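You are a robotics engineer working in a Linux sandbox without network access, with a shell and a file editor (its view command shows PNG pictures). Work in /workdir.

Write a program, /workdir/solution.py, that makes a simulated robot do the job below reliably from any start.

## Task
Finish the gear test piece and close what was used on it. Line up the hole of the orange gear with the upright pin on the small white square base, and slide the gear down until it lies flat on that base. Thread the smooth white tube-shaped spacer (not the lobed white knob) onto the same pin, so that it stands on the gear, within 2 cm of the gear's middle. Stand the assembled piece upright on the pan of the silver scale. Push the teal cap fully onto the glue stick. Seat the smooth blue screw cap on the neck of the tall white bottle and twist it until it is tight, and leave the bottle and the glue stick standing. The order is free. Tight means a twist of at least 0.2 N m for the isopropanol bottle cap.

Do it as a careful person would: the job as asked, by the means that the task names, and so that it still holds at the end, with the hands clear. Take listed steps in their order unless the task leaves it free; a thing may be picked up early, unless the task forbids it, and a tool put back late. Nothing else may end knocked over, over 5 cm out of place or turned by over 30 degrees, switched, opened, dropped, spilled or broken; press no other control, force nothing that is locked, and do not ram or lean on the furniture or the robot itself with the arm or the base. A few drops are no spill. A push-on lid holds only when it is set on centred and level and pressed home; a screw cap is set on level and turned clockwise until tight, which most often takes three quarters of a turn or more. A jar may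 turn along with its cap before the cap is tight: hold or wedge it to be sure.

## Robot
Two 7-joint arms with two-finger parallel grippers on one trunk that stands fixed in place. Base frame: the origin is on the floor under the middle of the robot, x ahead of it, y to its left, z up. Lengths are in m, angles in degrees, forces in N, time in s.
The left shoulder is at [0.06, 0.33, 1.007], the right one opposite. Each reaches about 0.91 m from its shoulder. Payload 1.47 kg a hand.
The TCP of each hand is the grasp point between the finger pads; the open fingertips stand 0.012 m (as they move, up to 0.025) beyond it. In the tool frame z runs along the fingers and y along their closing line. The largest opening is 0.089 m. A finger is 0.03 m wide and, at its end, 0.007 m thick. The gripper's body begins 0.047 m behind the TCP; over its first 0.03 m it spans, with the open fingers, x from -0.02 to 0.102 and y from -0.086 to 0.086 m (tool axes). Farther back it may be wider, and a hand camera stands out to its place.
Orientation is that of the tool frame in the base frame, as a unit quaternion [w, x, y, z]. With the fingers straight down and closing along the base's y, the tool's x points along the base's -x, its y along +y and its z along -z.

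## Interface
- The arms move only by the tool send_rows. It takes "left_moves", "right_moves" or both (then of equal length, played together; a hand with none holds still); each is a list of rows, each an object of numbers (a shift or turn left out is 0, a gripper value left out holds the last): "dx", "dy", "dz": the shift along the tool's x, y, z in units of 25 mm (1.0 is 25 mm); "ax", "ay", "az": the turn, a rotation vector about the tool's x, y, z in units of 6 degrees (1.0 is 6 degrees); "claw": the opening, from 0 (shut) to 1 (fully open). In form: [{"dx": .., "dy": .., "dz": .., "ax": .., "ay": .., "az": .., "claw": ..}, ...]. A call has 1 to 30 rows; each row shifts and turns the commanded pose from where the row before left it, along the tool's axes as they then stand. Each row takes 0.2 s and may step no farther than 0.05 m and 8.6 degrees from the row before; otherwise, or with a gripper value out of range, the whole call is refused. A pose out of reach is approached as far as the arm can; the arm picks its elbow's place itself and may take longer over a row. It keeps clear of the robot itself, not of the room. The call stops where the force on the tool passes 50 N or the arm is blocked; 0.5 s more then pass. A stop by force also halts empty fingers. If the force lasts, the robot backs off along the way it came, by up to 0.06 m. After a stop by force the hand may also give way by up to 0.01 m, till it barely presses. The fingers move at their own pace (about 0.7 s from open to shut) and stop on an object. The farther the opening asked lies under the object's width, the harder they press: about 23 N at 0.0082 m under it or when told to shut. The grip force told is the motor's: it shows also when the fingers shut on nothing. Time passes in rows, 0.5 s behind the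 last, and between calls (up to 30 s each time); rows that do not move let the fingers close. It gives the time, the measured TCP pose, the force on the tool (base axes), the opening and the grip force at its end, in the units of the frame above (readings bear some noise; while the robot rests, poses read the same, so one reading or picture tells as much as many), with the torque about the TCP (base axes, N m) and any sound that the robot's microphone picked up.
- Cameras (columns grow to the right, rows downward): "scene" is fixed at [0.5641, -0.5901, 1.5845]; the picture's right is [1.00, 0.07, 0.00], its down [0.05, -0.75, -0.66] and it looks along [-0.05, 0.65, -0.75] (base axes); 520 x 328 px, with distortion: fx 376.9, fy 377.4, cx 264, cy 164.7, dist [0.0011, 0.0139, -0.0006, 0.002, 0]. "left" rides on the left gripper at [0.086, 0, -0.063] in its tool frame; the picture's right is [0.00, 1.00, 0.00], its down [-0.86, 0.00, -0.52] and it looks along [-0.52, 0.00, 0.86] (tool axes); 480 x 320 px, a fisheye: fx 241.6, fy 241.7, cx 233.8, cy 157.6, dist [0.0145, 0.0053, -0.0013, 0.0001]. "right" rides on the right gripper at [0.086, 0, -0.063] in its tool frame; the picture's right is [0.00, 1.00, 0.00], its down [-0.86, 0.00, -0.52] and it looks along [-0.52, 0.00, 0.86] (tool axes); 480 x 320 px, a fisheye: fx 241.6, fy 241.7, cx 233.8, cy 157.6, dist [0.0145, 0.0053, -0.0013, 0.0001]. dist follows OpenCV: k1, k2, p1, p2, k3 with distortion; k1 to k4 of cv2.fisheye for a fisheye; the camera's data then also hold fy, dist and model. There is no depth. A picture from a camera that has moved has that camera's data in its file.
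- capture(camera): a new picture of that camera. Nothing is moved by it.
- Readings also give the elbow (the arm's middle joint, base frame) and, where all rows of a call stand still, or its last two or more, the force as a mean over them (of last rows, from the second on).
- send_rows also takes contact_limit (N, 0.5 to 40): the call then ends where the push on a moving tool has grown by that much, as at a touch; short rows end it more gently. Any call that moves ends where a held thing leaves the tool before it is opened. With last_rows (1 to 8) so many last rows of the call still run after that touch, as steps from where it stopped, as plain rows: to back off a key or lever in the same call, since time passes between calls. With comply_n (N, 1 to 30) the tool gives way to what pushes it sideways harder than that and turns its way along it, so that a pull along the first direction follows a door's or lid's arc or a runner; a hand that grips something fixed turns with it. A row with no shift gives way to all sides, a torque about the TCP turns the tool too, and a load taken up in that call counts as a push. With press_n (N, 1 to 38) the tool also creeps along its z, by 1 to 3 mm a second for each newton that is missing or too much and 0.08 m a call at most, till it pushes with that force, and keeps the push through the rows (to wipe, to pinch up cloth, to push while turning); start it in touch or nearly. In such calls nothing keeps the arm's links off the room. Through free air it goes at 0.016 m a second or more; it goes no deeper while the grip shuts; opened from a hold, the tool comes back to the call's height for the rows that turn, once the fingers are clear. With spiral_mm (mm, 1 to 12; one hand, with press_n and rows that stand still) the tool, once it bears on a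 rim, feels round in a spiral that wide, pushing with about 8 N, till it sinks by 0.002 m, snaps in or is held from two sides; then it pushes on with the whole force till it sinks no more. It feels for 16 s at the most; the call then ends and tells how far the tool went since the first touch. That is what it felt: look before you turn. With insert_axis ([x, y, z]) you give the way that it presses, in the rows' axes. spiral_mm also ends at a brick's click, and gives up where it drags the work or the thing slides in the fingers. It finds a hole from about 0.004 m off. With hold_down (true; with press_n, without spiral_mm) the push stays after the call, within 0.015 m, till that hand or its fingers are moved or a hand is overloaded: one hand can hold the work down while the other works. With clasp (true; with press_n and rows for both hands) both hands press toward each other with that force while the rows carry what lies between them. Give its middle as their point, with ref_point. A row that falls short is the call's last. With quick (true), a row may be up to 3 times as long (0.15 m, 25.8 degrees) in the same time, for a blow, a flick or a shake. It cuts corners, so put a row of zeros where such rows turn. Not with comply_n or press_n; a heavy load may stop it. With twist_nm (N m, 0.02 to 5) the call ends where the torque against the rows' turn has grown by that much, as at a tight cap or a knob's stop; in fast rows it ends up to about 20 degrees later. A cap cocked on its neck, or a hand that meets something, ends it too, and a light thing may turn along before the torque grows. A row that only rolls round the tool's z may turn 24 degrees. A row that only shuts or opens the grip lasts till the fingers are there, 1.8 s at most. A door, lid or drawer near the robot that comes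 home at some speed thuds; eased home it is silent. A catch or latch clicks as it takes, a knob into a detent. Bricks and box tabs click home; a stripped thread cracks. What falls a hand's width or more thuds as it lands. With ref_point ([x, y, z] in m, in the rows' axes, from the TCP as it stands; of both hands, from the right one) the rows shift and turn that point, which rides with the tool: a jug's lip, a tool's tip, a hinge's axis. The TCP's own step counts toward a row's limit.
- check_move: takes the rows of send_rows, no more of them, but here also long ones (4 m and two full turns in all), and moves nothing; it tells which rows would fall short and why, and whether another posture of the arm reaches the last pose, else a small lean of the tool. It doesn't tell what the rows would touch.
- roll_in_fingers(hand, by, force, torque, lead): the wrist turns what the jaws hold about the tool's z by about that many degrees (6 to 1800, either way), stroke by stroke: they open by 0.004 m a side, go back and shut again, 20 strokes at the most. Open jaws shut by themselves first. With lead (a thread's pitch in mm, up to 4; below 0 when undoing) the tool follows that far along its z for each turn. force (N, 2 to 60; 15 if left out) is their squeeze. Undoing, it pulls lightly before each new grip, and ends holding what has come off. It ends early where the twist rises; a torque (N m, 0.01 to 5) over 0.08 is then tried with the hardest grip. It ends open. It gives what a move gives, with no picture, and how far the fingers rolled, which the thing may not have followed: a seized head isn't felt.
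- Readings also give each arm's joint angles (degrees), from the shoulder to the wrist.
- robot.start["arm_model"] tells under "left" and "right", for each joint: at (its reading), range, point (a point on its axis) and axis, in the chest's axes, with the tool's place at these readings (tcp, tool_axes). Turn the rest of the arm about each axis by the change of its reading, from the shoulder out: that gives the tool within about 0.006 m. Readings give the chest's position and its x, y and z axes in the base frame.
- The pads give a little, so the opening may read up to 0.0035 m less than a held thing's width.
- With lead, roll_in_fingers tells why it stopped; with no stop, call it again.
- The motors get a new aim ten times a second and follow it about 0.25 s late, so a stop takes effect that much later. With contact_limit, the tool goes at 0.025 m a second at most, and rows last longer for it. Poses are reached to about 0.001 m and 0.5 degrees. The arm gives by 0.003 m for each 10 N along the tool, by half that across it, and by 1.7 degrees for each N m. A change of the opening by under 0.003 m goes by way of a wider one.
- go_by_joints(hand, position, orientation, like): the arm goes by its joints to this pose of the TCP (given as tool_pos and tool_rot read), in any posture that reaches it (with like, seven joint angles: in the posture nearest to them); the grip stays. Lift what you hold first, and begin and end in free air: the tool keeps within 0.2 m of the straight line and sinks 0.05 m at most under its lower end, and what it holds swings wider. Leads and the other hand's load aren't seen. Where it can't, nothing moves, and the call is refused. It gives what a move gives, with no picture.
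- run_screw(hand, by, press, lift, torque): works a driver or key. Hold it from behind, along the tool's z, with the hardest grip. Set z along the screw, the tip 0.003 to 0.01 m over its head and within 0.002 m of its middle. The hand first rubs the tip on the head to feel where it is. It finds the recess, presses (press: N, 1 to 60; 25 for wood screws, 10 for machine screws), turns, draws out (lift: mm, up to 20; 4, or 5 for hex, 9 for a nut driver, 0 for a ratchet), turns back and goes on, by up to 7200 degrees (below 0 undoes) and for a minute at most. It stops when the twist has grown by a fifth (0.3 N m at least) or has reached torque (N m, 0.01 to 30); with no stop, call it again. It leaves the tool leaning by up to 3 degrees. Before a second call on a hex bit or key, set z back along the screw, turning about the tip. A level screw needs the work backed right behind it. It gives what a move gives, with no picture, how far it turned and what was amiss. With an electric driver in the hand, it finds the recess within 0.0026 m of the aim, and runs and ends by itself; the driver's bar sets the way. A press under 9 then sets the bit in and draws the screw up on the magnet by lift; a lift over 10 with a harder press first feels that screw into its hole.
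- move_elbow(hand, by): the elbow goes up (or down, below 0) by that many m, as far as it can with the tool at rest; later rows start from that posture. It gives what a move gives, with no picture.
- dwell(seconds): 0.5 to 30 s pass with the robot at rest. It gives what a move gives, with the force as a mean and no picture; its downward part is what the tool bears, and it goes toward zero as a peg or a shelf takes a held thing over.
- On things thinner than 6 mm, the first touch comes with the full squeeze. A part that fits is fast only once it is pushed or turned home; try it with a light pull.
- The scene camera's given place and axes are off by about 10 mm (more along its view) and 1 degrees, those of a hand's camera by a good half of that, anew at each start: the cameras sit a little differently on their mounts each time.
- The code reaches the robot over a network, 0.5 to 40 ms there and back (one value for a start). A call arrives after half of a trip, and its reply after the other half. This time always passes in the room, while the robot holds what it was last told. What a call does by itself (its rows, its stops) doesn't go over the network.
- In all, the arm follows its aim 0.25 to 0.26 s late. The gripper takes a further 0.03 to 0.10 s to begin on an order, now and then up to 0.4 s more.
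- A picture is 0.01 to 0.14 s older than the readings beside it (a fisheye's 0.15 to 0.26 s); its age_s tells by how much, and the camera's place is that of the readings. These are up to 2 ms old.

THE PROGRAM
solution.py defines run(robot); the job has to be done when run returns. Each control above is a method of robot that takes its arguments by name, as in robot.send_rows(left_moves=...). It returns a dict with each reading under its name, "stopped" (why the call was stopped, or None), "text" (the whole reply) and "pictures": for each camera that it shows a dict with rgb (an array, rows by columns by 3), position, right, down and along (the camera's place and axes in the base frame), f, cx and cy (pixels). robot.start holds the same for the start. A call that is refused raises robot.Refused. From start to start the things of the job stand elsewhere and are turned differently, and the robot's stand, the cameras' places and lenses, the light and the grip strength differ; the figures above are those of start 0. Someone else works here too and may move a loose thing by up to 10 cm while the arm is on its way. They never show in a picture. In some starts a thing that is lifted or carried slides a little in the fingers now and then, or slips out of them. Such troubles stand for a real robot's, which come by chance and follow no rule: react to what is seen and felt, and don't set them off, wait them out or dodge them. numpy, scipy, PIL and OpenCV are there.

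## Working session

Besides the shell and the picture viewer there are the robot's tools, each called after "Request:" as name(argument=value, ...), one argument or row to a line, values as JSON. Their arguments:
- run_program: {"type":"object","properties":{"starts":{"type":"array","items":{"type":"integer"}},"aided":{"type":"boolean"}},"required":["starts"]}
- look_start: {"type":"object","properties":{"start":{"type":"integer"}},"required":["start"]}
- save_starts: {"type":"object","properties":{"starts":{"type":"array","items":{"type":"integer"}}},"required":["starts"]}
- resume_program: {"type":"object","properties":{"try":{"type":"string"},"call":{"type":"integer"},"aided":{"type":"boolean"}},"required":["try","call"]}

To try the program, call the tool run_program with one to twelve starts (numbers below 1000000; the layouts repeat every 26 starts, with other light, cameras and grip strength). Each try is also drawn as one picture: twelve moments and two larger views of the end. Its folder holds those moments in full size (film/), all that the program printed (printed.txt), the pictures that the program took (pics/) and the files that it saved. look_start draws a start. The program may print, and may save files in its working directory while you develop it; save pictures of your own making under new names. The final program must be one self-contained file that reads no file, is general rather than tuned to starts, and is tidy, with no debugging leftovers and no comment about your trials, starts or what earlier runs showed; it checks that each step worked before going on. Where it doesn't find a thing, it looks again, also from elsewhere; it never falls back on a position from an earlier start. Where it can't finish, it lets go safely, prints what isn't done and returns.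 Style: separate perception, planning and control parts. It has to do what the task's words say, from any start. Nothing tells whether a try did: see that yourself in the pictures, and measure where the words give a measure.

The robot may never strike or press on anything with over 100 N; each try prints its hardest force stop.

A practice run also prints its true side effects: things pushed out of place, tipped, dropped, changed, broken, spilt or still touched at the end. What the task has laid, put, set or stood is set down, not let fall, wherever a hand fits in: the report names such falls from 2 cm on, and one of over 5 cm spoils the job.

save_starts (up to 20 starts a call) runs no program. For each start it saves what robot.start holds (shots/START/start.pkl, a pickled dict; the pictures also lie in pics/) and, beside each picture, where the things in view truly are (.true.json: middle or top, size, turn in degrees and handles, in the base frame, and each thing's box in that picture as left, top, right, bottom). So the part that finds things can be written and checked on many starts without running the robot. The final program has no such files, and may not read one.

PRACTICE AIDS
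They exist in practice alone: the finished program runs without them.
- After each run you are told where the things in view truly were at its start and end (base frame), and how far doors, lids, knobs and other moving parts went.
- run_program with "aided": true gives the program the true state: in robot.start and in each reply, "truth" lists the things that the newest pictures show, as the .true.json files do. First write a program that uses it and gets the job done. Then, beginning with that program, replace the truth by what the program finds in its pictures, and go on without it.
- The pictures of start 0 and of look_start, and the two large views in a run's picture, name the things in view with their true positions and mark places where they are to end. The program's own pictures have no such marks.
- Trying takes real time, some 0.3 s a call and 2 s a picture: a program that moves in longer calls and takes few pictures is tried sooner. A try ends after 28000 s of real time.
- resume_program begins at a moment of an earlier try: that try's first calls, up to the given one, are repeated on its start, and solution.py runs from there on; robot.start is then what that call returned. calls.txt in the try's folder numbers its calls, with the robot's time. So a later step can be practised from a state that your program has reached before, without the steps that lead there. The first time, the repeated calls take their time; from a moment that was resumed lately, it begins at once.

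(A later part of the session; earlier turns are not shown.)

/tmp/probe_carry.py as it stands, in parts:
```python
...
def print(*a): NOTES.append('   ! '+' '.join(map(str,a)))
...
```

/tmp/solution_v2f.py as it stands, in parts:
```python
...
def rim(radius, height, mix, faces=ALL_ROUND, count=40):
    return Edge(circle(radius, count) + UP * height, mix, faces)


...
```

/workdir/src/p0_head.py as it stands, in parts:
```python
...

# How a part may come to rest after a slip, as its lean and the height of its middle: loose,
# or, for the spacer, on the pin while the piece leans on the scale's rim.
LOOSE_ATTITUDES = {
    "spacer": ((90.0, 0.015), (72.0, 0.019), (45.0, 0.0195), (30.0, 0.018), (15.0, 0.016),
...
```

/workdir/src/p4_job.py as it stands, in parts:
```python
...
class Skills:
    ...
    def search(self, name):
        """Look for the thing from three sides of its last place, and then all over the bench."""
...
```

```bash
cd /workdir; grep -n "" runs/067_start530062/notes.txt | grep -v "measure\|capture" | awk -F: '{ $1=""; print }' | sed -n '/^ 8[5-9] /,/^ 116 /p' | cut -c1-260; echo; grep -v "measure\|capture" runs/067_start530063/notes.txt | sed -n '/^7[4-9] /,/^11[6-9] /p' | cut -c1-260
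```

```text
 86 send_rows run/_att2/attempt/finish_piece/lower_home/settle/move  | l t117.0 [0.6226, -0.0772, 0.8424] F[-0.7, 0.3, -1.3] Tz-0.01 w0.0297 j7 28.0  
 87 send_rows run/_att2/attempt/finish_piece/lower_home/settle/move  | l t117.9 [0.6232, -0.0766, 0.8417] F[0.2, 0.8, -0.7] Tz-0.01 w0.0297 j7 27.4  
 88 send_rows run/_att2/attempt/finish_piece/lower_home/feel_towards {'contact_limit'  4.0} | l t120.7 [0.6229, -0.0764, 0.8159] F[0.9, -0.3, -0.6] Tz-0.02 w0.0297 j7 27.5  stopped in row 11 (left hand)  the force on the tool changed by as much as was asked; t
 89 send_rows run/_att2/attempt/finish_piece/leave_seated/release/set_opening  | l t121.6 [0.6238, -0.077, 0.8158] F[-0.1, 0.6, 0.2] Tz0.01 w0.0479 j7 27.5  
 90 send_rows run/_att2/attempt/finish_piece/leave_seated/release/rise  | l t122.7 [0.6238, -0.077, 0.8437] F[-0.4, -0.6, -0.2] Tz0.0 w0.0479 j7 27.4  
 91 send_rows run/_att2/attempt/finish_piece/leave_seated/confirm  | l t123.9 [0.5838, -0.0703, 0.8658] F[-0.1, 0.7, 0.8] Tz0.05 w0.0479 j7 29.3  
 94 send_rows run/_att2/attempt/finish_piece/fetch/pick/park/travel/go/move  | l t130.6 [0.3069, 0.5518, 1.1183] F[-0.9, -0.4, -0.5] Tz-0.01 w0.0479 j7 -23.8  
    ! Trouble  the left hand fell short of its aim
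 95 send_rows run/_att2/attempt/finish_piece/fetch/pick/set_opening  | r t131.6 [0.3071, -0.5493, 1.1026] F[0.1, -0.2, 0.0] Tz0.01 w0.0777 j7 -19.4  
 96 send_rows run/_att2/attempt/finish_piece/fetch/pick/approach/travel/go/move  | r t136.6 [0.5851, -0.0891, 0.8588] F[0.5, 0.6, 0.2] Tz-0.04 w0.0777 j7 12.0  
 99 send_rows run/_att2/attempt/finish_piece/fetch/pick/grip/go/move  | r t139.1 [0.622, -0.0776, 0.8374] F[0.0, 0.4, -0.6] Tz0.01 w0.0777 j7 11.0  
 102 send_rows run/_att2/attempt/finish_piece/fetch/pick/grip/feel_for_ground/go/move  | r t141.4 [0.6211, -0.079, 0.7959] F[1.7, 0.0, 0.4] Tz-0.02 w0.0777 j7 10.3  
 103 send_rows run/_att2/attempt/finish_piece/fetch/pick/grip/feel_for_ground/descend/feel_towards {'contact_limit'  4.0} | r t143.5 [0.6252, -0.0753, 0.7807] F[-0.9, -0.4, 0.2] Tz0.0 w0.0777 j7 10.6  stopped in row 8 (right hand)  the force on the tool change
 104 send_rows run/_att2/attempt/finish_piece/fetch/pick/grip/settle/move  | r t144.4 [0.623, -0.0766, 0.7849] F[-0.7, -0.8, 0.3] Tz-0.02 w0.0777 j7 11.2  
 105 send_rows run/_att2/attempt/finish_piece/fetch/pick/grip/settle/move  | r t145.3 [0.623, -0.0763, 0.7862] F[-0.2, -0.5, 0.2] Tz0.05 w0.0777 j7 10.6  
 106 send_rows run/_att2/attempt/finish_piece/fetch/pick/grip/settle/move  | r t146.3 [0.623, -0.078, 0.7845] F[-0.1, -0.2, 1.0] Tz0.0 w0.0777 j7 11.1  
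 107 send_rows run/_att2/attempt/finish_piece/fetch/pick/grip/settle/move  | r t147.2 [0.6233, -0.077, 0.7857] F[1.0, 0.8, 0.7] Tz0.02 w0.0777 j7 10.5  
 108 send_rows run/_att2/attempt/finish_piece/fetch/pick/grip/_so2/move  | r t148.1 [0.623, -0.0772, 0.7939] F[-0.8, -0.5, 0.1] Tz-0.01 w0.0777 j7 10.5  
    # APART 0.0526
 110 send_rows run/_att2/attempt/finish_piece/fetch/pick/grip/_so2/rise  | r t150.7 [0.6243, -0.0791, 0.8551] F[-0.1, -0.2, -0.6] Tz-0.01 w0.0526 j7 10.0  
 111 send_rows run/_att2/attempt/finish_piece/fetch/pick/grip/_so2/travel/go/move  | r t153.4 [0.6269, 0.0417, 0.8548] F[0.0, 0.2, -0.4] Tz-0.02 w0.0526 j7 53.3  
 112 send_rows run/_att2/attempt/finish_piece/fetch/pick/grip/_so2/set_opening  | r t154.4 [0.627, 0.0416, 0.8549] F[-0.7, 0.3, 0.2] Tz-0.02 w0.0782 j7 53.2  
 113 send_rows run/_att2/attempt/finish_piece/fetch/pick/grip/_so2/rise  | r t155.5 [0.6277, 0.043, 0.88] F[0.3, -0.6, -0.6] Tz-0.01 w0.0782 j7 52.6  
    ! Trouble  the gear slipped from the fingers
 114 send_rows run/_att2/attempt/search/search_nearby/park/travel/go/move  | r t161.1 [0.3088, -0.5507, 1.1102] F[0.2, 0.1, 0.2] Tz0.0 w0.0782 j7 -8.8  
 115 send_rows run/_att2/attempt/search/search_nearby/travel/go/move  | l t166.2 [0.654, 0.0284, 0.9397] F[-0.6, -0.4, 0.2] Tz-0.01 w0.0479 j7 0.2  
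 118 send_rows run/_att2/attempt/search/search_nearby/travel/go/move  | l t170.8 [0.613, -0.0041, 0.9406] F[-0.1, -1.4, 0.5] Tz0.04 w0.0479 j7 -71.7  
 121 send_rows run/_att2/attempt/search/search_nearby/travel/go/move  | l t177.6 [0.6565, 0.0844, 0.9397] F[0.1, 0.7, -0.3] Tz0.02 w0.0479 j7 70.4  
    # askew spacer None None
 124 send_rows run/_att2/attempt/search/park/travel/go/move  | l t185.3 [0.3083, 0.5491, 1.1132] F[0.3, 0.8, 0.4] Tz-0.01 w0.0479 j7 -15.3  
 125 send_rows run/_att2/attempt/search/tour/move  | l t189.8 [0.4592, 0.1798, 1.0642] F[0.6, 0.5, -0.7] Tz-0.05 w0.0479 j7 -108.7 | r t189.8 [0.4593, -0.1797, 1.071] F[-0.7, -0.6, 0.6] Tz-0.02 w0.0782 j7 -98.3  
 130 send_rows run/_att2/attempt/search/tour/move  | l t194.1 [0.4792, 0.3618, 1.0317] F[-0.3, -0.3, 0.0] Tz-0.01 w0.0479 j7 -79.4 | r t194.1 [0.4776, -0.3598, 1.0295] F[0.1, 0.6, 0.3] Tz0.02 w0.0782 j7 -69.5  
 135 send_rows run/_att2/attempt/search/tour/move  | l t198.1 [0.5194, 0.163, 1.0289] F[0.6, -0.6, 0.2] Tz0.0 w0.0479 j7 -42.4 | r t198.1 [0.5202, -0.1644, 1.0273] F[0.2, -0.6, 0.1] Tz0.02 w0.0782 j7 -37.0  
 140 send_rows run/_att2/attempt/search/tour/move  | l t202.4 [0.4187, 0.2007, 1.0728] F[1.3, -0.2, -0.2] Tz0.03 w0.0479 j7 25.4 | r t202.4 [0.4223, -0.1958, 1.0705] F[-0.9, 0.7, -0.9] Tz0.0 w0.0782 j7 30.8  
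 145 send_rows run/_att2/attempt/search/tour/move  | l t206.1 [0.5398, 0.1513, 1.0536] F[0.5, -0.1, 0.8] Tz-0.01 w0.0479 j7 33.3 | r t206.1 [0.5368, -0.1504, 1.0483] F[-0.4, -0.3, -0.2] Tz0.01 w0.0782 j7 37.9  
 150 send_rows run/_att2/attempt/search/tour/move  | l t210.3 [0.4567, 0.3778, 1.0481] F[0.2, 0.2, -0.2] Tz-0.03 w0.0479 j7 36.9 | r t210.3 [0.4587, -0.3781, 1.051] F[-0.1, -1.0, -0.2] Tz-0.01 w0.0782 j7 41.8  
 155 send_rows run/_att2/attempt/search/tour/move  | l t215.2 [0.4702, 0.2231, 1.0307] F[-0.1, 0.1, 0.5] Tz0.03 w0.0479 j7 102.5 | r t215.2 [0.4723, -0.2226, 1.0281] F[0.5, -0.5, -0.4] Tz0.02 w0.0782 j7 103.5  
    # askew spacer None None
    ! Trouble  something has come off the axle
 160 send_rows run/_att2/attempt/search/search_nearby/park/travel/go/move  | l t228.7 [0.3089, 0.5503, 1.1067] F[0.0, -0.4, -0.2] Tz-0.01 w0.0479 j7 -5.7  
 161 go_by_joints run/_att2/attempt/search/search_nearby/park/swing_to {'hand'  'left', 'position'  [0.31, 0.55, 1.107], 'orientation'  [-3.749399456654644e-33, 1.0, -6.123233995736766e-17, -6.123233995736766e-17], 'like'  [0.0, -32.0, -28.0, 119.0, -14.0, 90.
 162 send_rows run/_att2/attempt/search/search_nearby/travel/go/move  | r t234.1 [0.7043, -0.1282, 0.9392] F[-0.2, -0.5, 0.5] Tz0.02 w0.0782 j7 -4.9  
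 165 send_rows run/_att2/attempt/search/search_nearby/travel/go/move  | r t238.7 [0.7168, -0.1748, 0.9372] F[-0.6, -0.3, 0.5] Tz0.0 w0.0782 j7 67.2  
 168 send_rows run/_att2/attempt/search/search_nearby/park/travel/go/move  | r t245.8 [0.307, -0.5486, 1.109] F[0.5, 0.4, 0.0] Tz0.01 w0.0782 j7 -11.6  
 169 send_rows run/_att2/attempt/search/search_nearby/travel/go/move  | l t251.0 [0.6544, 0.0272, 0.9438] F[0.0, 0.3, -0.6] Tz-0.02 w0.0479 j7 1.0  
 172 send_rows run/_att2/attempt/search/search_nearby/travel/go/move  | l t255.6 [0.612, -0.0035, 0.9396] F[0.5, -0.2, -0.3] Tz0.03 w0.0479 j7 -70.2  
 175 send_rows run/_att2/attempt/search/search_nearby/travel/go/move  | l t260.4 [0.6539, 0.0302, 0.9405] F[0.5, -0.6, -0.1] Tz0.02 w0.0479 j7 0.6  
 178 send_rows run/_att2/attempt/search/search_nearby/travel/go/move  | l t265.0 [0.6113, -0.0053, 0.9407] F[0.2, 0.3, 0.4] Tz0.0 w0.0479 j7 -69.5  
 181 send_rows run/_att2/attempt/search/search_nearby/travel/go/move  | l t271.8 [0.6545, 0.0842, 0.9413] F[0.5, -1.1, 0.0] Tz0.0 w0.0479 j7 71.3  
    # askew spacer (array([629.,  41., 788.]), 0, 0.0) None
 184 send_rows run/_att2/attempt/search/search_nearby/search_askew/stand_up/pinch/set_opening  | l t275.3 [0.6546, 0.0844, 0.9413] F[0.2, -0.3, 0.3] Tz0.01 w0.0479 j7 71.3  
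 185 send_rows run/_att2/attempt/search/search_nearby/search_askew/stand_up/pinch/travel/go/move  | l t278.2 [0.631, 0.0396, 0.8631] F[-0.4, 0.1, -0.3] Tz0.01 w0.0479 j7 26.1  
 186 send_rows run/_att2/attempt/search/search_nearby/search_askew/stand_up/pinch/descend/feel_towards {'contact_limit'  4.0} | l t282.3 [0.6258, 0.0423, 0.8145] F[0.7, 0.5, -0.4] Tz0.01 w0.0479 j7 26.0  
 187 send_rows run/_att2/attempt/search/search_nearby/search_askew/stand_up/pinch/settle/move  | l t283.3 [0.6287, 0.0421, 0.8147] F[-0.7, 0.3, 0.2] Tz0.0 w0.0479 j7 25.9  
 188 send_rows run/_att2/attempt/search/search_nearby/search_askew/stand_up/pinch/settle/move  | l t284.2 [0.6278, 0.0426, 0.8142] F[-0.2, 0.5, -0.3] Tz0.01 w0.0479 j7 25.9  
 189 send_rows run/_att2/attempt/search/search_nearby/search_askew/stand_up/pinch/settle/move  | l t285.1 [0.6278, 0.0426, 0.8142] F[-0.6, 0.4, -0.1] Tz-0.03 w0.0479 j7 25.4  
 190 send_rows run/_att2/attempt/search/search_nearby/search_askew/stand_up/pinch/settle/move  | l t286.1 [0.6281, 0.0414, 0.8142] F[-0.4, 0.4, 0.5] Tz-0.01 w0.0479 j7 26.0  
 191 send_rows run/_att2/attempt/search/search_nearby/search_askew/stand_up/pinch/settle/move  | l t287.0 [0.6279, 0.0412, 0.815] F[0.2, 0.0, 0.0] Tz0.03 w0.0479 j7 26.0  
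 192 send_rows run/_att2/attempt/search/search_nearby/search_askew/stand_up/pinch/_so2/shut_on/set_opening  | l t288.1 [0.6278, 0.0413, 0.8147] F[-0.1, 0.7, -0.1] Tz-0.02 w0.0294 j7 26.0  
 193 send_rows run/_att2/attempt/search/search_nearby/search_askew/stand_up/put_aside/travel/go/move  | l t292.4 [0.5792, -0.007, 0.8376] F[-0.1, 0.4, -0.2] Tz-0.01 w0.0294 j7 -59.6  
 194 send_rows run/_att2/attempt/search/search_nearby/search_askew/stand_up/put_aside/set_down/go/move  | l t293.7 [0.5791, -0.0102, 0.8102] F[-0.5, 0.3, -0.6] Tz-0.01 w0.0294 j7 -58.8  
 195 send_rows run/_att2/attempt/search/search_nearby/search_askew/stand_up/put_aside/set_down/descend/feel_towards {'contact_limit'  4.0} | l t295.6 [0.5787, -0.0072, 0.7989] F[0.1, -0.4, -0.6] Tz0.0 w0.0294 j7 -58.8  stopped in row 7 (left hand)  the force o
 196 send_rows run/_att2/attempt/search/search_nearby/search_askew/stand_up/put_aside/set_down/release/set_opening  | l t296.5 [0.5779, -0.0081, 0.7989] F[-0.1, -0.1, -0.4] Tz-0.02 w0.0475 j7 -58.8  
 197 send_rows run/_att2/attempt/search/search_nearby/search_askew/stand_up/put_aside/set_down/release/rise  | l t297.6 [0.5779, -0.0082, 0.8197] F[0.0, -1.0, -0.6] Tz-0.04 w0.0475 j7 -59.0  
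 198 send_rows run/_att2/attempt/search/search_nearby/search_askew/stand_up/put_aside/set_down/confirm  | l t298.8 [0.5856, 0.0319, 0.8434] F[-0.3, -0.4, -0.1] Tz-0.01 w0.0475 j7 -63.2  
    ! Trouble  the spacer had to be stood up
 201 send_rows run/_att2/attempt/search/search_nearby/park/travel/go/move  | l t304.8 [0.3061, 0.5485, 1.1149] F[0.1, 0.4, -0.3] Tz0.02 w0.0475 j7 -34.3  
 202 send_rows run/_att2/attempt/search/search_nearby/travel/go/move  | r t309.9 [0.6215, 0.0195, 0.9375] F[0.1, -0.3, -0.7] Tz0.03 w0.0782 j7 -6.8  
 205 send_rows run/_att2/attempt/search/search_nearby/travel/go/move  | r t314.6 [0.6113, -0.0473, 0.9419] F[0.6, -1.0, -0.4] Tz0.0 w0.0782 j7 62.6  
 208 send_rows run/_att2/attempt/search/search_nearby/park/travel/go/move  | r t320.4 [0.3077, -0.5519, 1.1054] F[0.0, 0.3, 0.5] Tz-0.02 w0.0782 j7 -0.4  
 209 go_by_joints run/_att2/attempt/search/search_nearby/park/swing_to {'hand'  'right', 'position'  [0.31, -0.55, 1.107], 'orientation'  [-3.749399456654644e-33, 1.0, -6.123233995736766e-17, -6.123233995736766e-17], 'like'  [0.0, -32.0, -28.0, 119.0, -14.0, 9
 210 send_rows run/_att2/attempt/search/search_nearby/travel/go/move  | l t327.1 [0.6558, 0.0311, 0.9358] F[-1.1, 0.0, 0.4] Tz0.0 w0.0475 j7 5.6  
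 213 send_rows run/_att2/attempt/search/search_nearby/travel/go/move  | l t331.8 [0.6108, -0.005, 0.94] F[-0.2, -0.1, -0.2] Tz-0.03 w0.0475 j7 -63.8  
 216 send_rows run/_att2/attempt/finish_piece/bring_over_carrier/fetch/pick/set_opening  | l t334.0 [0.6109, -0.005, 0.94] F[0.7, 0.0, -0.9] Tz0.03 w0.071 j7 -63.7  
 217 send_rows run/_att2/attempt/finish_piece/bring_over_carrier/fetch/pick/approach/travel/go/move  | l t336.2 [0.6394, 0.0811, 0.8313] F[0.2, 0.5, 0.0] Tz0.03 w0.071 j7 -70.6  
 220 send_rows run/_att2/attempt/finish_piece/bring_over_carrier/fetch/pick/grip/go/move  | l t338.6 [0.6268, 0.0405, 0.803] F[1.2, -0.1, 0.3] Tz0.01 w0.071 j7 -66.4  
 223 send_rows run/_att2/attempt/finish_piece/bring_over_carrier/fetch/pick/grip/descend/feel_towards {'contact_limit'  4.0} | l t341.7 [0.6268, 0.0408, 0.7873] F[0.8, 0.4, 0.5] Tz-0.02 w0.071 j7 -66.1  
 224 send_rows run/_att2/attempt/finish_piece/bring_over_carrier/fetch/pick/grip/settle/move  | l t342.6 [0.6263, 0.0419, 0.7861] F[1.1, -0.6, -0.5] Tz0.01 w0.071 j7 -65.9  
 225 send_rows run/_att2/attempt/finish_piece/bring_over_carrier/fetch/pick/grip/settle/move  | l t343.6 [0.6272, 0.0412, 0.7859] F[0.9, 0.9, 0.5] Tz0.0 w0.071 j7 -65.7  
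 226 send_rows run/_att2/attempt/finish_piece/bring_over_carrier/fetch/pick/grip/settle/move  | l t344.5 [0.6264, 0.0419, 0.7851] F[1.1, 0.9, -0.1] Tz0.0 w0.071 j7 -66.1  
 227 send_rows run/_att2/attempt/finish_piece/bring_over_carrier/fetch/pick/grip/settle/move  | l t345.4 [0.6264, 0.0411, 0.7863] F[-0.8, 0.4, -0.2] Tz0.01 w0.071 j7 -65.7  
 228 send_rows run/_att2/attempt/finish_piece/bring_over_carrier/fetch/pick/grip/settle/move  | l t346.4 [0.6273, 0.041, 0.7863] F[0.3, 0.2, -0.7] Tz0.01 w0.071 j7 -65.8  
 229 send_rows run/_att2/attempt/finish_piece/bring_over_carrier/fetch/pick/grip/_so2/shut_on/set_opening  | l t347.8 [0.6273, 0.0409, 0.7865] F[0.2, -0.6, 0.2] Tz-0.03 w0.0506 j7 -65.8  
    # in hand gear first [-0.12  0.83 -0.25] true 
 232 send_rows run/_att2/attempt/finish_piece/bring_over_carrier/approach/travel/go/move  | l t353.7 [0.584, -0.068, 0.8668] F[0.6, 0.3, -0.1] Tz0.01 w0.0506 j7 33.6  
    # in hand gear later [ 0.27 -0.08 -0.22] true 
 235 send_rows run/_att2/attempt/finish_piece/bring_over_carrier/go/move  | l t356.8 [0.6245, -0.0763, 0.8349] F[0.2, -0.2, 0.2] Tz0.0 w0.0506 j7 31.0  
    # in hand gear later [ 0.11 -0.14 -0.04] true 
 238 send_rows run/_att2/attempt/finish_piece/lower_home/settle/move  | l t358.9 [0.6249, -0.0763, 0.8362] F[0.0, 0.7, -0.3] Tz0.02 w0.0506 j7 31.0  
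 239 send_rows run/_att2/attempt/finish_piece/lower_home/settle/move  | l t359.8 [0.6254, -0.0755, 0.8368] F[0.2, -0.3, -0.2] Tz-0.03 w0.0506 j7 31.5  
 240 send_rows run/_att2/attempt/finish_piece/lower_home/settle/move  | l t360.7 [0.6239, -0.0763, 0.8356] F[-0.1, -0.6, 0.1] Tz-0.01 w0.0506 j7 31.0  
 241 send_rows run/_att2/attempt/finish_piece/lower_home/settle/move  | l t361.7 [0.6245, -0.0756, 0.837] F[-0.1, 0.7, 0.2] Tz-0.01 w0.0506 j7 31.2  
 242 send_rows run/_att2/attempt/finish_piece/lower_home/settle/move  | l t362.6 [0.6248, -0.0766, 0.837] F[-0.4, -1.1, -0.4] Tz0.02 w0.0506 j7 31.0  
 243 send_rows run/_att2/attempt/finish_piece/lower_home/feel_towards {'contact_limit'  4.0} | l t366.4 [0.6243, -0.0767, 0.7947] F[-0.2, -0.3, -0.2] Tz0.0 w0.0506 j7 31.3  stopped in row 16 (left hand)  the force on the tool changed by as much as was asked; t
 244 send_rows run/_att2/attempt/finish_piece/leave_seated/release/set_opening  | l t367.3 [0.6239, -0.0775, 0.7945] F[-0.6, -0.1, 0.4] Tz0.0 w0.0711 j7 31.4  
 245 send_rows run/_att2/attempt/finish_piece/leave_seated/release/rise  | l t368.6 [0.6257, -0.0766, 0.8412] F[-0.3, 1.1, 0.8] Tz-0.01 w0.0711 j7 30.9  
 246 send_rows run/_att2/attempt/finish_piece/leave_seated/confirm  | l t369.7 [0.5848, -0.0691, 0.8368] F[-0.7, 0.8, 0.1] Tz0.01 w0.0711 j7 33.7  
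 249 send_rows run/_att2/attempt/finish_piece/bring_over_carrier/fetch/pick/park/travel/go/move  | l t376.7 [0.3082, 0.5467, 1.1119] F[0.9, -0.9, -0.3] Tz-0.01 w0.0711 j7 -28.8  
 250 send_rows run/_att2/attempt/finish_piece/bring_over_carrier/fetch/pick/set_opening  | r t377.9 [0.3102, -0.55, 1.1071] F[0.0, 0.9, -0.3] Tz-0.02 w0.0478 j7 -25.8  
 251 send_rows run/_att2/attempt/finish_piece/bring_over_carrier/fetch/pick/approach/travel/go/move  | r t383.2 [0.5622, 0.0287, 0.8442] F[0.0, -0.6, -0.3] Tz0.02 w0.0478 j7 111.7  
 254 send_rows run/_att2/attempt/finish_piece/bring_over_carrier/fetch/pick/grip/go/move  | r t385.6 [0.5784, -0.0079, 0.8121] F[-0.9, -0.1, 0.3] Tz0.01 w0.0478 j7 108.2  
 257 send_rows run/_att2/attempt/finish_piece/bring_over_carrier/fetch/pick/grip/descend/feel_towards {'contact_limit'  4.0} | r t389.1 [0.5788, -0.0077, 0.7892] F[0.1, -0.3, 0.1] Tz0.02 w0.0478 j7 108.5  
 258 send_rows run/_att2/attempt/finish_piece/bring_over_carrier/fetch/pick/grip/settle/move  | r t390.0 [0.5772, -0.0081, 0.7894] F[-0.3, 0.0, 0.4] Tz0.0 w0.0478 j7 108.5  
 259 send_rows run/_att2/attempt/finish_piece/bring_over_carrier/fetch/pick/grip/_so2/shut_on/set_opening  | r t390.9 [0.5772, -0.0077, 0.7893] F[0.1, -0.5, -0.2] Tz0.02 w0.0292 j7 108.4  
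    # in hand spacer first [-0.61  0.93 -0.92] true 
 262 send_rows run/_att2/attempt/finish_piece/bring_over_carrier/approach/travel/go/move  | r t397.0 [0.5847, -0.084, 0.8692] F[0.6, 0.3, -0.3] Tz0.02 w0.0292 j7 26.0  
    # in hand spacer later [-0.56 -0.17  0.53] true 
 265 send_rows run/_att2/attempt/finish_piece/bring_over_carrier/go/move  | r t399.8 [0.6229, -0.0753, 0.8393] F[0.9, 0.3, -0.3] Tz0.02 w0.0292 j7 25.6  
    # in hand spacer later [-0.66 -0.07  0.51] true 
 268 send_rows run/_att2/attempt/finish_piece/lower_home/settle/move  | r t401.9 [0.6226, -0.0762, 0.8394] F[0.0, -0.5, 0.1] Tz-0.03 w0.0292 j7 25.5  
 269 send_rows run/_att2/attempt/finish_piece/lower_home/feel_towards {'contact_limit'  4.0} | r t404.6 [0.6227, -0.0762, 0.813] F[-0.5, -0.7, -0.1] Tz0.0 w0.0292 j7 26.5  stopped in row 11 (right hand)  the force on the tool changed by as much as was asked; t
 270 send_rows run/_att2/attempt/finish_piece/leave_seated/release/set_opening  | r t405.5 [0.6226, -0.0762, 0.8129] F[0.3, -0.7, 0.8] Tz0.01 w0.0479 j7 26.5  
 271 send_rows run/_att2/attempt/finish_piece/leave_seated/release/rise  | r t406.6 [0.6224, -0.0764, 0.8424] F[0.3, 0.4, 1.4] Tz0.0 w0.0479 j7 24.8  
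 272 send_rows run/_att2/attempt/finish_piece/leave_seated/confirm  | r t407.8 [0.5834, -0.083, 0.8656] F[0.1, -0.9, -0.1] Tz0.04 w0.0479 j7 25.1  
 275 send_rows run/_att2/attempt/finish_piece/fetch/pick/set_opening  | r t409.9 [0.5834, -0.0832, 0.8655] F[-0.2, -0.3, 0.0] Tz-0.03 w0.078 j7 25.5  
 276 send_rows run/_att2/attempt/finish_piece/fetch/pick/approach/travel/go/move  | r t412.0 [0.5857, -0.0901, 0.8562] F[-0.1, 0.0, -0.2] Tz0.0 w0.0782 j7 30.0  
 279 send_rows run/_att2/attempt/finish_piece/fetch/pick/grip/go/move  | r t414.5 [0.6221, -0.0772, 0.8383] F[-0.7, 0.7, 0.1] Tz0.0 w0.078 j7 31.6  
 282 send_rows run/_att2/attempt/finish_piece/fetch/pick/grip/feel_for_ground/go/move  | r t416.8 [0.6263, -0.0766, 0.7967] F[-0.3, -0.3, -0.1] Tz-0.01 w0.078 j7 34.5  
 283 send_rows run/_att2/attempt/finish_piece/fetch/pick/grip/feel_for_ground/descend/feel_towards {'contact_limit'  4.0} | r t419.1 [0.6243, -0.0762, 0.7806] F[-0.9, 0.0, 0.7] Tz-0.02 w0.0785 j7 36.1  stopped in row 9 (right hand)  the force on the tool chang
 284 send_rows run/_att2/attempt/finish_piece/fetch/pick/grip/settle/move  | r t420.0 [0.6253, -0.0776, 0.7841] F[0.5, -0.5, 1.1] Tz-0.03 w0.078 j7 35.6  
 285 send_rows run/_att2/attempt/finish_piece/fetch/pick/grip/settle/move  | r t420.9 [0.6239, -0.078, 0.785] F[-0.7, 0.4, 0.1] Tz0.03 w0.078 j7 36.4  
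 286 send_rows run/_att2/attempt/finish_piece/fetch/pick/grip/settle/move  | r t421.9 [0.6231, -0.0772, 0.785] F[-0.8, -0.4, -0.6] Tz0.04 w0.078 j7 35.8  
 287 send_rows run/_att2/attempt/finish_piece/fetch/pick/grip/settle/move  | r t422.8 [0.6231, -0.0772, 0.785] F[-0.4, -0.3, 0.3] Tz0.0 w0.078 j7 35.8  
 288 send_rows run/_att2/attempt/finish_piece/fetch/pick/grip/settle/move  | r t423.7 [0.6231, -0.0771, 0.785] F[0.9, 0.4, -0.2] Tz0.02 w0.078 j7 35.8  
 289 send_rows run/_att2/attempt/finish_piece/fetch/pick/grip/_so2/shut_on/set_opening  | r t425.4 [0.6242, -0.0779, 0.7851] F[-0.3, 0.0, 0.6] Tz0.0 w0.0603 j7 35.5  
 290 send_rows run/_att2/attempt/finish_piece/approach/travel/go/move  | r t429.1 [0.8082, -0.0994, 0.8197] F[0.2, 0.8, -0.7] Tz0.0 w0.0603 j7 7.4  
 293 send_rows run/_att2/attempt/finish_piece/set_down/go/move  | r t431.7 [0.8077, -0.1025, 0.8146] F[-0.3, 0.4, -0.8] Tz-0.03 w0.0603 j7 6.9  
 294 send_rows run/_att2/attempt/finish_piece/set_down/descend/feel_towards {'contact_limit'  4.0} | r t433.6 [0.8086, -0.1015, 0.8032] F[-0.6, -0.3, 0.0] Tz0.0 w0.0603 j7 7.3  stopped in row 7 (right hand)  the force on the tool changed by as much as was aske
 295 send_rows run/_att2/attempt/finish_piece/set_down/release/set_opening  | r t434.5 [0.8085, -0.1015, 0.8031] F[0.6, -0.2, 0.5] Tz0.0 w0.0784 j7 7.3  
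 296 send_rows run/_att2/attempt/finish_piece/set_down/release/rise  | r t436.0 [0.8089, -0.1028, 0.8586] F[-0.1, 0.2, 0.7] Tz0.01 w0.0784 j7 6.1  
 297 send_rows run/_att2/attempt/finish_piece/set_down/confirm  | r t437.1 [0.7711, -0.1148, 0.8773] F[-0.5, 0.1, -0.1] Tz-0.01 w0.0784 j7 8.5  
    ! Done  the test piece, assembled and on the scale
    ! Done  the cap on the glue stick
    ! Done  the cap tight on the bottle
 300 send_rows run/withdraw/park/travel/go/move  | r t443.8 [0.3126, -0.5545, 1.1054] F[0.3, -0.2, -0.1] Tz0.0 w0.0784 j7 -45.1  
 301 go_by_joints run/withdraw/park/swing_to {'hand'  'right', 'position'  [0.31, -0.55, 1.107], 'orientation'  [-3.749399456654644e-33, 1.0, -6.123233995736766e-17, -6.123233995736766e-17], 'like'  [0.0, -32.0, -28.0, 119.0, -14.0, 90.0, -25.0]}

74 send_rows run/_att2/attempt/finish_piece/bring_over_carrier/fetch/pick/grip/go/move  | r t106.3 [0.3726, -0.1973, 0.8149] F[0.2, -0.5, -0.1] Tz0.0 w0.0482 j7 0.3  
77 send_rows run/_att2/attempt/finish_piece/bring_over_carrier/fetch/pick/grip/descend/feel_towards {'contact_limit': 4.0} | r t109.9 [0.3714, -0.1976, 0.7912] F[-0.7, 0.0, -0.1] Tz-0.01 w0.0482 j7 2.0  
78 send_rows run/_att2/attempt/finish_piece/bring_over_carrier/fetch/pick/grip/settle/move  | r t110.8 [0.3718, -0.197, 0.79] F[-1.0, 0.6, 0.3] Tz0.01 w0.0482 j7 1.1  
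79 send_rows run/_att2/attempt/finish_piece/bring_over_carrier/fetch/pick/grip/_so2/shut_on/set_opening  | r t111.9 [0.3717, -0.197, 0.7899] F[0.4, 0.0, 0.5] Tz0.0 w0.0288 j7 1.1  
   # in hand spacer first [-0.67  0.74  0.29] true 
83 send_rows run/_att2/attempt/recover/note_lost_loads/release/set_opening  | r t118.9 [0.5237, -0.0396, 0.8685] F[-0.9, -0.3, -0.2] Tz0.0 w0.0476 j7 46.5  
84 send_rows run/_att2/attempt/search/search_nearby/travel/go/move  | r t121.3 [0.5661, -0.0129, 0.9391] F[0.0, -0.2, -0.7] Tz0.01 w0.0476 j7 5.9  
87 send_rows run/_att2/attempt/search/search_nearby/travel/go/move  | r t125.8 [0.5564, -0.0776, 0.9399] F[0.5, -0.6, 0.8] Tz-0.03 w0.0476 j7 76.9  
90 send_rows run/_att2/attempt/finish_piece/bring_over_carrier/fetch/pick/set_opening  | r t127.8 [0.5565, -0.0776, 0.9399] F[0.3, 0.3, 0.3] Tz0.01 w0.0476 j7 76.8  
91 send_rows run/_att2/attempt/finish_piece/bring_over_carrier/fetch/pick/approach/travel/go/move  | r t130.8 [0.6211, -0.2294, 0.8434] F[-0.2, 0.3, -0.3] Tz0.01 w0.0476 j7 13.2  
94 send_rows run/_att2/attempt/finish_piece/bring_over_carrier/fetch/pick/approach/search/search_nearby/travel/go/move  | r t134.8 [0.565, -0.014, 0.9366] F[-1.0, 0.1, -0.8] Tz0.01 w0.0476 j7 5.7  
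97 send_rows run/_att2/attempt/finish_piece/bring_over_carrier/fetch/pick/approach/search/search_nearby/travel/go/move  | r t139.3 [0.5572, -0.0759, 0.9399] F[0.1, 0.7, -0.6] Tz0.0 w0.0476 j7 76.2  
100 send_rows run/_att2/attempt/finish_piece/bring_over_carrier/fetch/pick/approach/search/search_nearby/travel/go/move  | r t146.0 [0.5052, 0.0063, 0.9988] F[-0.3, 0.0, 0.6] Tz0.01 w0.0476 j7 -69.3  
   # askew spacer (array([ 451., -101.,  775.]), 13, 90.0) None
103 send_rows run/_att2/attempt/finish_piece/bring_over_carrier/fetch/pick/approach/search/search_nearby/search_askew/stand_up/pinch/set_opening  | r t149.6 [0.5052, 0.0062, 0.9988] F[-0.2, -0.9, 0.1] Tz0.0 w0.0476 j7 -69.3  
104 send_rows run/_att2/attempt/finish_piece/bring_over_carrier/fetch/pick/approach/search/search_nearby/search_askew/stand_up/pinch/travel/go/move  | r t153.8 [0.4576, -0.0983, 0.8415] F[0.5, -0.3, -1.3] Tz-0.01 w0.0476 j7 15.8  
105 send_rows run/_att2/attempt/finish_piece/bring_over_carrier/fetch/pick/approach/search/search_nearby/search_askew/stand_up/pinch/descend/feel_towards {'contact_limit': 4.0} | r t157.9 [0.4577, -0.0982, 0.7903] F[0.4, 0.3, 0.9] Tz0.01 w0.0476 j7 15.2  
106 send_rows run/_att2/attempt/finish_piece/bring_over_carrier/fetch/pick/approach/search/search_nearby/search_askew/stand_up/pinch/settle/move  | r t158.8 [0.4579, -0.0994, 0.7903] F[0.2, 0.8, 0.1] Tz-0.03 w0.0476 j7 15.5  
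107 send_rows run/_att2/attempt/finish_piece/bring_over_carrier/fetch/pick/approach/search/search_nearby/search_askew/stand_up/pinch/settle/move  | r t159.7 [0.4572, -0.0988, 0.7902] F[-0.3, -0.3, -0.1] Tz-0.01 w0.0476 j7 15.8  
108 send_rows run/_att2/attempt/finish_piece/bring_over_carrier/fetch/pick/approach/search/search_nearby/search_askew/stand_up/pinch/_so2/shut_on/set_opening  | r t160.8 [0.4573, -0.0989, 0.7902] F[0.0, -0.1, 0.4] Tz-0.01 w0.0302 j7 15.5  
109 send_rows run/_att2/attempt/finish_piece/bring_over_carrier/fetch/pick/approach/search/search_nearby/search_askew/stand_up/put_aside/travel/go/move  | r t164.7 [0.4289, -0.0915, 0.8256] F[0.1, 0.1, 0.4] Tz0.0 w0.0302 j7 136.3  
110 send_rows run/_att2/attempt/finish_piece/bring_over_carrier/fetch/pick/approach/search/search_nearby/search_askew/stand_up/put_aside/set_down/go/move  | r t166.0 [0.4273, -0.0936, 0.7975] F[0.2, -0.1, -0.3] Tz-0.02 w0.0302 j7 140.9  
111 send_rows run/_att2/attempt/finish_piece/bring_over_carrier/fetch/pick/approach/search/search_nearby/search_askew/stand_up/put_aside/set_down/descend/feel_towards {'contact_limit': 4.0} | r t167.7 [0.4273, -0.0917, 0.7882] F[-0.6, -0.4, 1.3] Tz-0.01 w0.030
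112 send_rows run/_att2/attempt/finish_piece/bring_over_carrier/fetch/pick/approach/search/search_nearby/search_askew/stand_up/put_aside/set_down/release/set_opening  | r t168.6 [0.4273, -0.0918, 0.7882] F[0.9, 0.5, -0.5] Tz0.01 w0.0482 j7 143.6  
113 send_rows run/_att2/attempt/finish_piece/bring_over_carrier/fetch/pick/approach/search/search_nearby/search_askew/stand_up/put_aside/set_down/release/rise  | r t169.7 [0.4277, -0.0912, 0.8204] F[-0.3, 0.1, 0.6] Tz0.03 w0.0482 j7 136.9  
114 send_rows run/_att2/attempt/finish_piece/bring_over_carrier/fetch/pick/approach/search/search_nearby/search_askew/stand_up/put_aside/set_down/confirm  | r t170.8 [0.3927, -0.072, 0.842] F[0.3, 0.2, 0.1] Tz-0.01 w0.0482 j7 135.3  
   ! Trouble: the spacer had to be stood up
117 send_rows run/_att2/attempt/search/search_nearby/travel/go/move  | r t175.6 [0.4812, -0.0726, 0.9394] F[-0.3, 0.4, 0.8] Tz-0.07 w0.0482 j7 -1.0  
```

```bash
cd /workdir; sed -n '1,/^def righting_grasps/p' src/p2_plan.py; cat dev/tumble.sh; ls src
```

```text
# --------------------------------------------------------------------------------------
# Planning: reach, clearance, grasps, routes and free spots
# --------------------------------------------------------------------------------------

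SHOULDERS = {"left": np.array([0.06, 0.33, 1.007]), "right": np.array([0.06, -0.33, 1.007])}
ARM_LENGTH, WRIST_LENGTH, WRIST_OFFSET = 0.649, 0.247, 0.076
SPIN_RANGE, FLAT_SPIN_RANGE = (35.0, 325.0), (75.0, 285.0)
TILTS = (0.0, 12.0, -12.0, 22.0, -22.0, 32.0)
RISES = (0.0, 0.02, 0.04, 0.07, 0.10, 0.14, 0.18, 0.22, 0.26, -0.04, -0.08, -0.14)
DETOURS = (0.0, 0.06, -0.06, 0.12, -0.12, 0.2, -0.2)
TUMBLERS = ("axle", "spacer")
FINGER_PLAY = 0.018
HIGH_GRIP, DRAG_GAP = 0.007, 0.08
LOOK_BACK, LOOK_ABOVE, CARRY_ABOVE = 0.04, 0.035, 0.015
ELBOW_ROOM = dict.fromkeys(SHAPES, 0.07) | {"bottle": 0.15, "glue stick": 0.10, "axle": 0.08}
CLUTTER_HEIGHT = 0.038
SAFE_CLEARANCE, AMPLE_CLEARANCE = 0.006, 0.03
HOLD_HEIGHT, HOLD_TILT, HOLD_SHORT, HOLD_RUN_IN = 0.105, -65.0, 0.008, 0.07

# The tool's tilts at which a tumbled part is taken and put down. Laying it on its side takes a
# quarter turn; on the way to its foot it rocks the rest by itself.
TURNS_TO_SIDE = ((-32.0, 58.0), (58.0, -32.0))
TURNS_TO_FOOT = ((-32.0, 45.0), (45.0, -32.0), (-22.0, 45.0), (32.0, -32.0), (-12.0, 58.0),
                 (0.0, 58.0))


def wide_opening(name):
    return min(SHAPES[name].grip_width + FINGER_PLAY, FULL_OPENING)


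def box_points(*spans):
    ticks = [np.linspace(low, high, int(abs(high - low) / 0.02) + 2) for low, high in spans]
    return np.array(list(product(*ticks)))


@lru_cache
def hand_points(opening):
    """Points in the tool frame that fill the hand, its camera and the wrist."""
    jaw, tip, knuckle = opening / 2, fingertip_length(opening), 0.053 + 0.37 * opening
    finger = np.vstack([box_points((-0.016, 0.016), (jaw, jaw + 0.007), (tip - 0.012, tip)),
                        box_points((-0.016, 0.016), (jaw, jaw + 0.014), (-0.03, tip - 0.012)),
                        box_points((-0.018, 0.018), (jaw, knuckle), (-0.065, -0.038))])
    wrist = [(0.052, 0.165), (0.06, 0.19), *product((0.055, 0.11), (0.21, 0.25, 0.29))]
    rings = [circle(radius, 24) - UP * back for radius, back in wrist]
    return np.vstack([finger, finger * [1, -1, 1], *rings,
                      box_points((-0.022, 0.028), (-0.053, 0.053), (-0.07, -0.047)),
                      box_points((-0.036, 0.036), (-0.05, 0.05), (-0.15, -0.09)),
                      box_points((-0.057, -0.04), (-0.017, 0.017), (-0.12, -0.075)),
                      box_points((0.045, 0.11), (-0.015, 0.015), (-0.11, -0.05))])


def azimuth(hand, point):
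    away = point - SHOULDERS[hand]
    return np.degrees(np.arctan2(away[1], away[0]))


def spin(hand, pose):
    """The wrist's turn: 180 with the camera on the side away from the shoulder."""
    return (pose.yaw - azimuth(hand, pose.point)) % 360


def unwound(hand, pose):
    """The same pose with the yaw counted so that no turn crosses the wrist's stop."""
    return replace(pose, yaw=azimuth(hand, pose.point) + spin(hand, pose))


def spare_reach(hand, pose):
    """How much farther the arm could stretch, or fold, at this pose."""
    along = pose.axes[:, 2]
    inward = SHOULDERS[hand] - (pose.point - WRIST_LENGTH * along)
    stretch = np.linalg.norm(inward - WRIST_OFFSET * unit(inward - (inward @ along) * along))
    return min(ARM_LENGTH - stretch, stretch - 0.13)


def reaches(hand, pose, spare):
    """A nearly flat hand must keep its wrist out and spin less, or the elbow folds or drops."""
    wrist, flat = pose.point - WRIST_LENGTH * pose.axes[:, 2], pose.tilt > max(TILTS)
    if flat and level_distance(wrist, SHOULDERS[hand]) < 0.36:
        return False
    low, high = FLAT_SPIN_RANGE if flat else SPIN_RANGE
    return low <= spin(hand, pose) <= high and spare_reach(hand, pose) > spare


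def parking_pose(hand):
    return Pose(SHOULDERS[hand] + [0.25, SIDES[hand] * 0.22, 0.10], 180.0)


def survey_poses(hand, ahead):
    """Views all over the hand's half of the bench, turned and tilted for the calibration."""
    tour = ((0.44, 0.18, 1.07, 40, 0), (0.46, 0.36, 1.03, 90, 0), (0.50, 0.16, 1.03, 120, 10),
            (0.40, 0.20, 1.07, 170, 15), (0.52, 0.15, 1.05, 175, 30), (0.44, 0.38, 1.05, 200, 20),
            (0.45, 0.22, 1.03, 265, 0))
    return [Pose(np.array([x + ahead, SIDES[hand] * y, z]), SIDES[hand] * yaw, tilt)
            for x, y, z, yaw, tilt in tour]


def grasp_pose(name, foot, yaw, tilt=0.0):
    """The pose at which the shut fingers hold the thing, clear of what it stands on."""
    shape, lean = SHAPES[name], np.sin(np.radians(tilt))
    tip = foot + UP * (shape.grip_above + 0.016 * abs(lean)) - 0.02 * lean * heading(yaw)
    pose = Pose(tip, yaw, tilt)
    return pose.shifted(-fingertip_length(shape.grip_width) * pose.axes[:, 2])


def turning_pose(askew, yaw, tilt, end_tilt):
    """The deepest grasp on a tumbled part: the fingertips just clear the ground at the first
    tilt, and come down on it just ahead of the part at the second."""
    pose = Pose(askew.middle, yaw, tilt)
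    ups = np.array([pose.axes[2], replace(pose, tilt=end_tilt).axes[2]])
    gaps = (0.002, 0.002 if end_tilt == tilt else -0.003)
    depths = askew.height_after(np.array([0.0, end_tilt - tilt])) - gaps
    tip = np.linalg.lstsq(ups, 0.016 * np.abs(ups[:, 0]) - depths, rcond=1e-6)[0]
    length = fingertip_length(SHAPES[askew.name].grip_width)
    return pose.shifted(pose.axes @ tip - length * pose.axes[:, 2])


def righting_grasps(askew):
#!/bin/bash
cd /workdir; dev/build.sh; echo "FAULTS=($1,); DROP=$2" >> solution.py; cat /tmp/inj4.py >> solution.py; python -m py_compile solution.py
dev_apart.py
dev_fault.py
dev_wrap.py
p0_head.py
p1_see.py
p1_stub.py
p2_plan.py
p3_ctrl.py
p4_job.py
```

```bash
cd /workdir; grep "^109 " runs/067_start530062/notes.txt | cut -c1-330; grep -i "stopped in" runs/067_start530062/notes.txt | grep -v "as much as was asked" | cut -c1-60; grep "^82 " runs/067_start530063/notes.txt | cut -c1-250; grep -h "fell short of its aim" runs/0[4-6]*/printed.txt | wc -l; grep -l "fell short of its aim" runs/0[4-6]*/printed.txt; python - <<'E'
import glob,re,numpy as np
E=[]
for f in glob.glob('/workdir/runs/0[56]*/notes.txt'):
    for l in open(f):
        k=re.search(r'park/travel/go/move  \| (\w) t[\d.]+ \[([-\d., ]+)\]',l)
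        if k and 'stopped' not in l:
            p=np.array(eval(k[2])); e=np.linalg.norm(p-[.31,.55 if k[1]=='l' else -.55,1.107])
            if e<.03: E.append(e)
print(len(E),np.percentile(E,[50,90,99,100]).round(4))
E
```

```text
109 send_rows run/_att2/attempt/finish_piece/fetch/pick/grip/_so2/set_opening  | r t149.1 [0.6233, -0.077, 0.7946] F[0.2, -0.1, 0.6] Tz0.02 w0.0526 j7 10.4  stopped in row 1 (right hand): the force on the tool passed its limit at 50 N (the readings are from after the stop); the commanded pose is now the measured one
109 send_rows run/_att2/attempt/finish_piece/fetch/pick/grip
82 send_rows run/_att2/attempt/finish_piece/bring_over_carrier/approach/travel/go/move  | r t117.8 [0.5237, -0.0388, 0.8687] F[0.1, 0.8, 0.0] Tz-0.02 w0.0001 j7 46.5  stopped in row 22 (right hand): the held thing left the tool; the commanded pose is
7
runs/044_start1139/printed.txt
runs/044_start1144/printed.txt
runs/047_start2042/printed.txt
runs/053_start530006/printed.txt
runs/056_start530006/printed.txt
runs/067_start530062/printed.txt
336 [0.0029 0.0049 0.0065 0.0119]
```

```bash
cd /workdir; python - <<'E'
import sys; sys.path.insert(0,'/tmp'); from sub import sub
sub('p0_head.py','''# How a part may come to rest after a slip, as its lean and the height of its middle: loose,
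# or, for the spacer, on the pin while the piece leans on the scale's rim.
''','''# How a part may come to rest after a slip, as its lean and the height of its middle: loose or
# on top of the gear, or, for the spacer, on the pin while the piece leans on the scale's rim.
''')
E
dev/build.sh final; cp solution.py /tmp/solution_v2g.py; diff /tmp/solution_v2f.py solution.py; awk 'length>100' solution.py | wc -l; grep -n "open(\|truth\|pickle\|import os" solution.py
```

```text
2027 ../solution.py
59,60c59,60
< # How a part may come to rest after a slip, as its lean and the height of its middle: loose,
< # or, for the spacer, on the pin while the piece leans on the scale's rim.
---
> # How a part may come to rest after a slip, as its lean and the height of its middle: loose or
> # on top of the gear, or, for the spacer, on the pin while the piece leans on the scale's rim.
63c63
<                (0.0, 0.0355)),
---
>                (0.0, 0.0285), (0.0, 0.0355)),
901a902,912
>     def recognise_remains(self, name, views):
>         """Find a thing that has lost the top of its pile; returns the parts that have come off."""
>         pile, before, lost = self.pile(name), dict(self.places), set()
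>         for part in reversed(pile[pile.index(name) + 1:]):
>             lost.add(part)
>             self.places[part] = Place(self.ground(before[part].foot))
>             if self.recognise(name, views):
>                 return lost
>         self.places.update(before)
>         return set()
> 
1518c1529,1532
<                 raise Trouble(f"the {name} is nowhere to be seen")
---
>                 lost = self.scene.recognise_remains(name, views)
>                 self.doubtful |= lost
>                 raise Trouble(f"something has come off the {name}" if lost
>                               else f"the {name} is nowhere to be seen")
2001c2015
<                   ("scale", "axle", "gear", "spacer")),
---
>                   ("scale", "axle", "spacer", "gear")),
0
```

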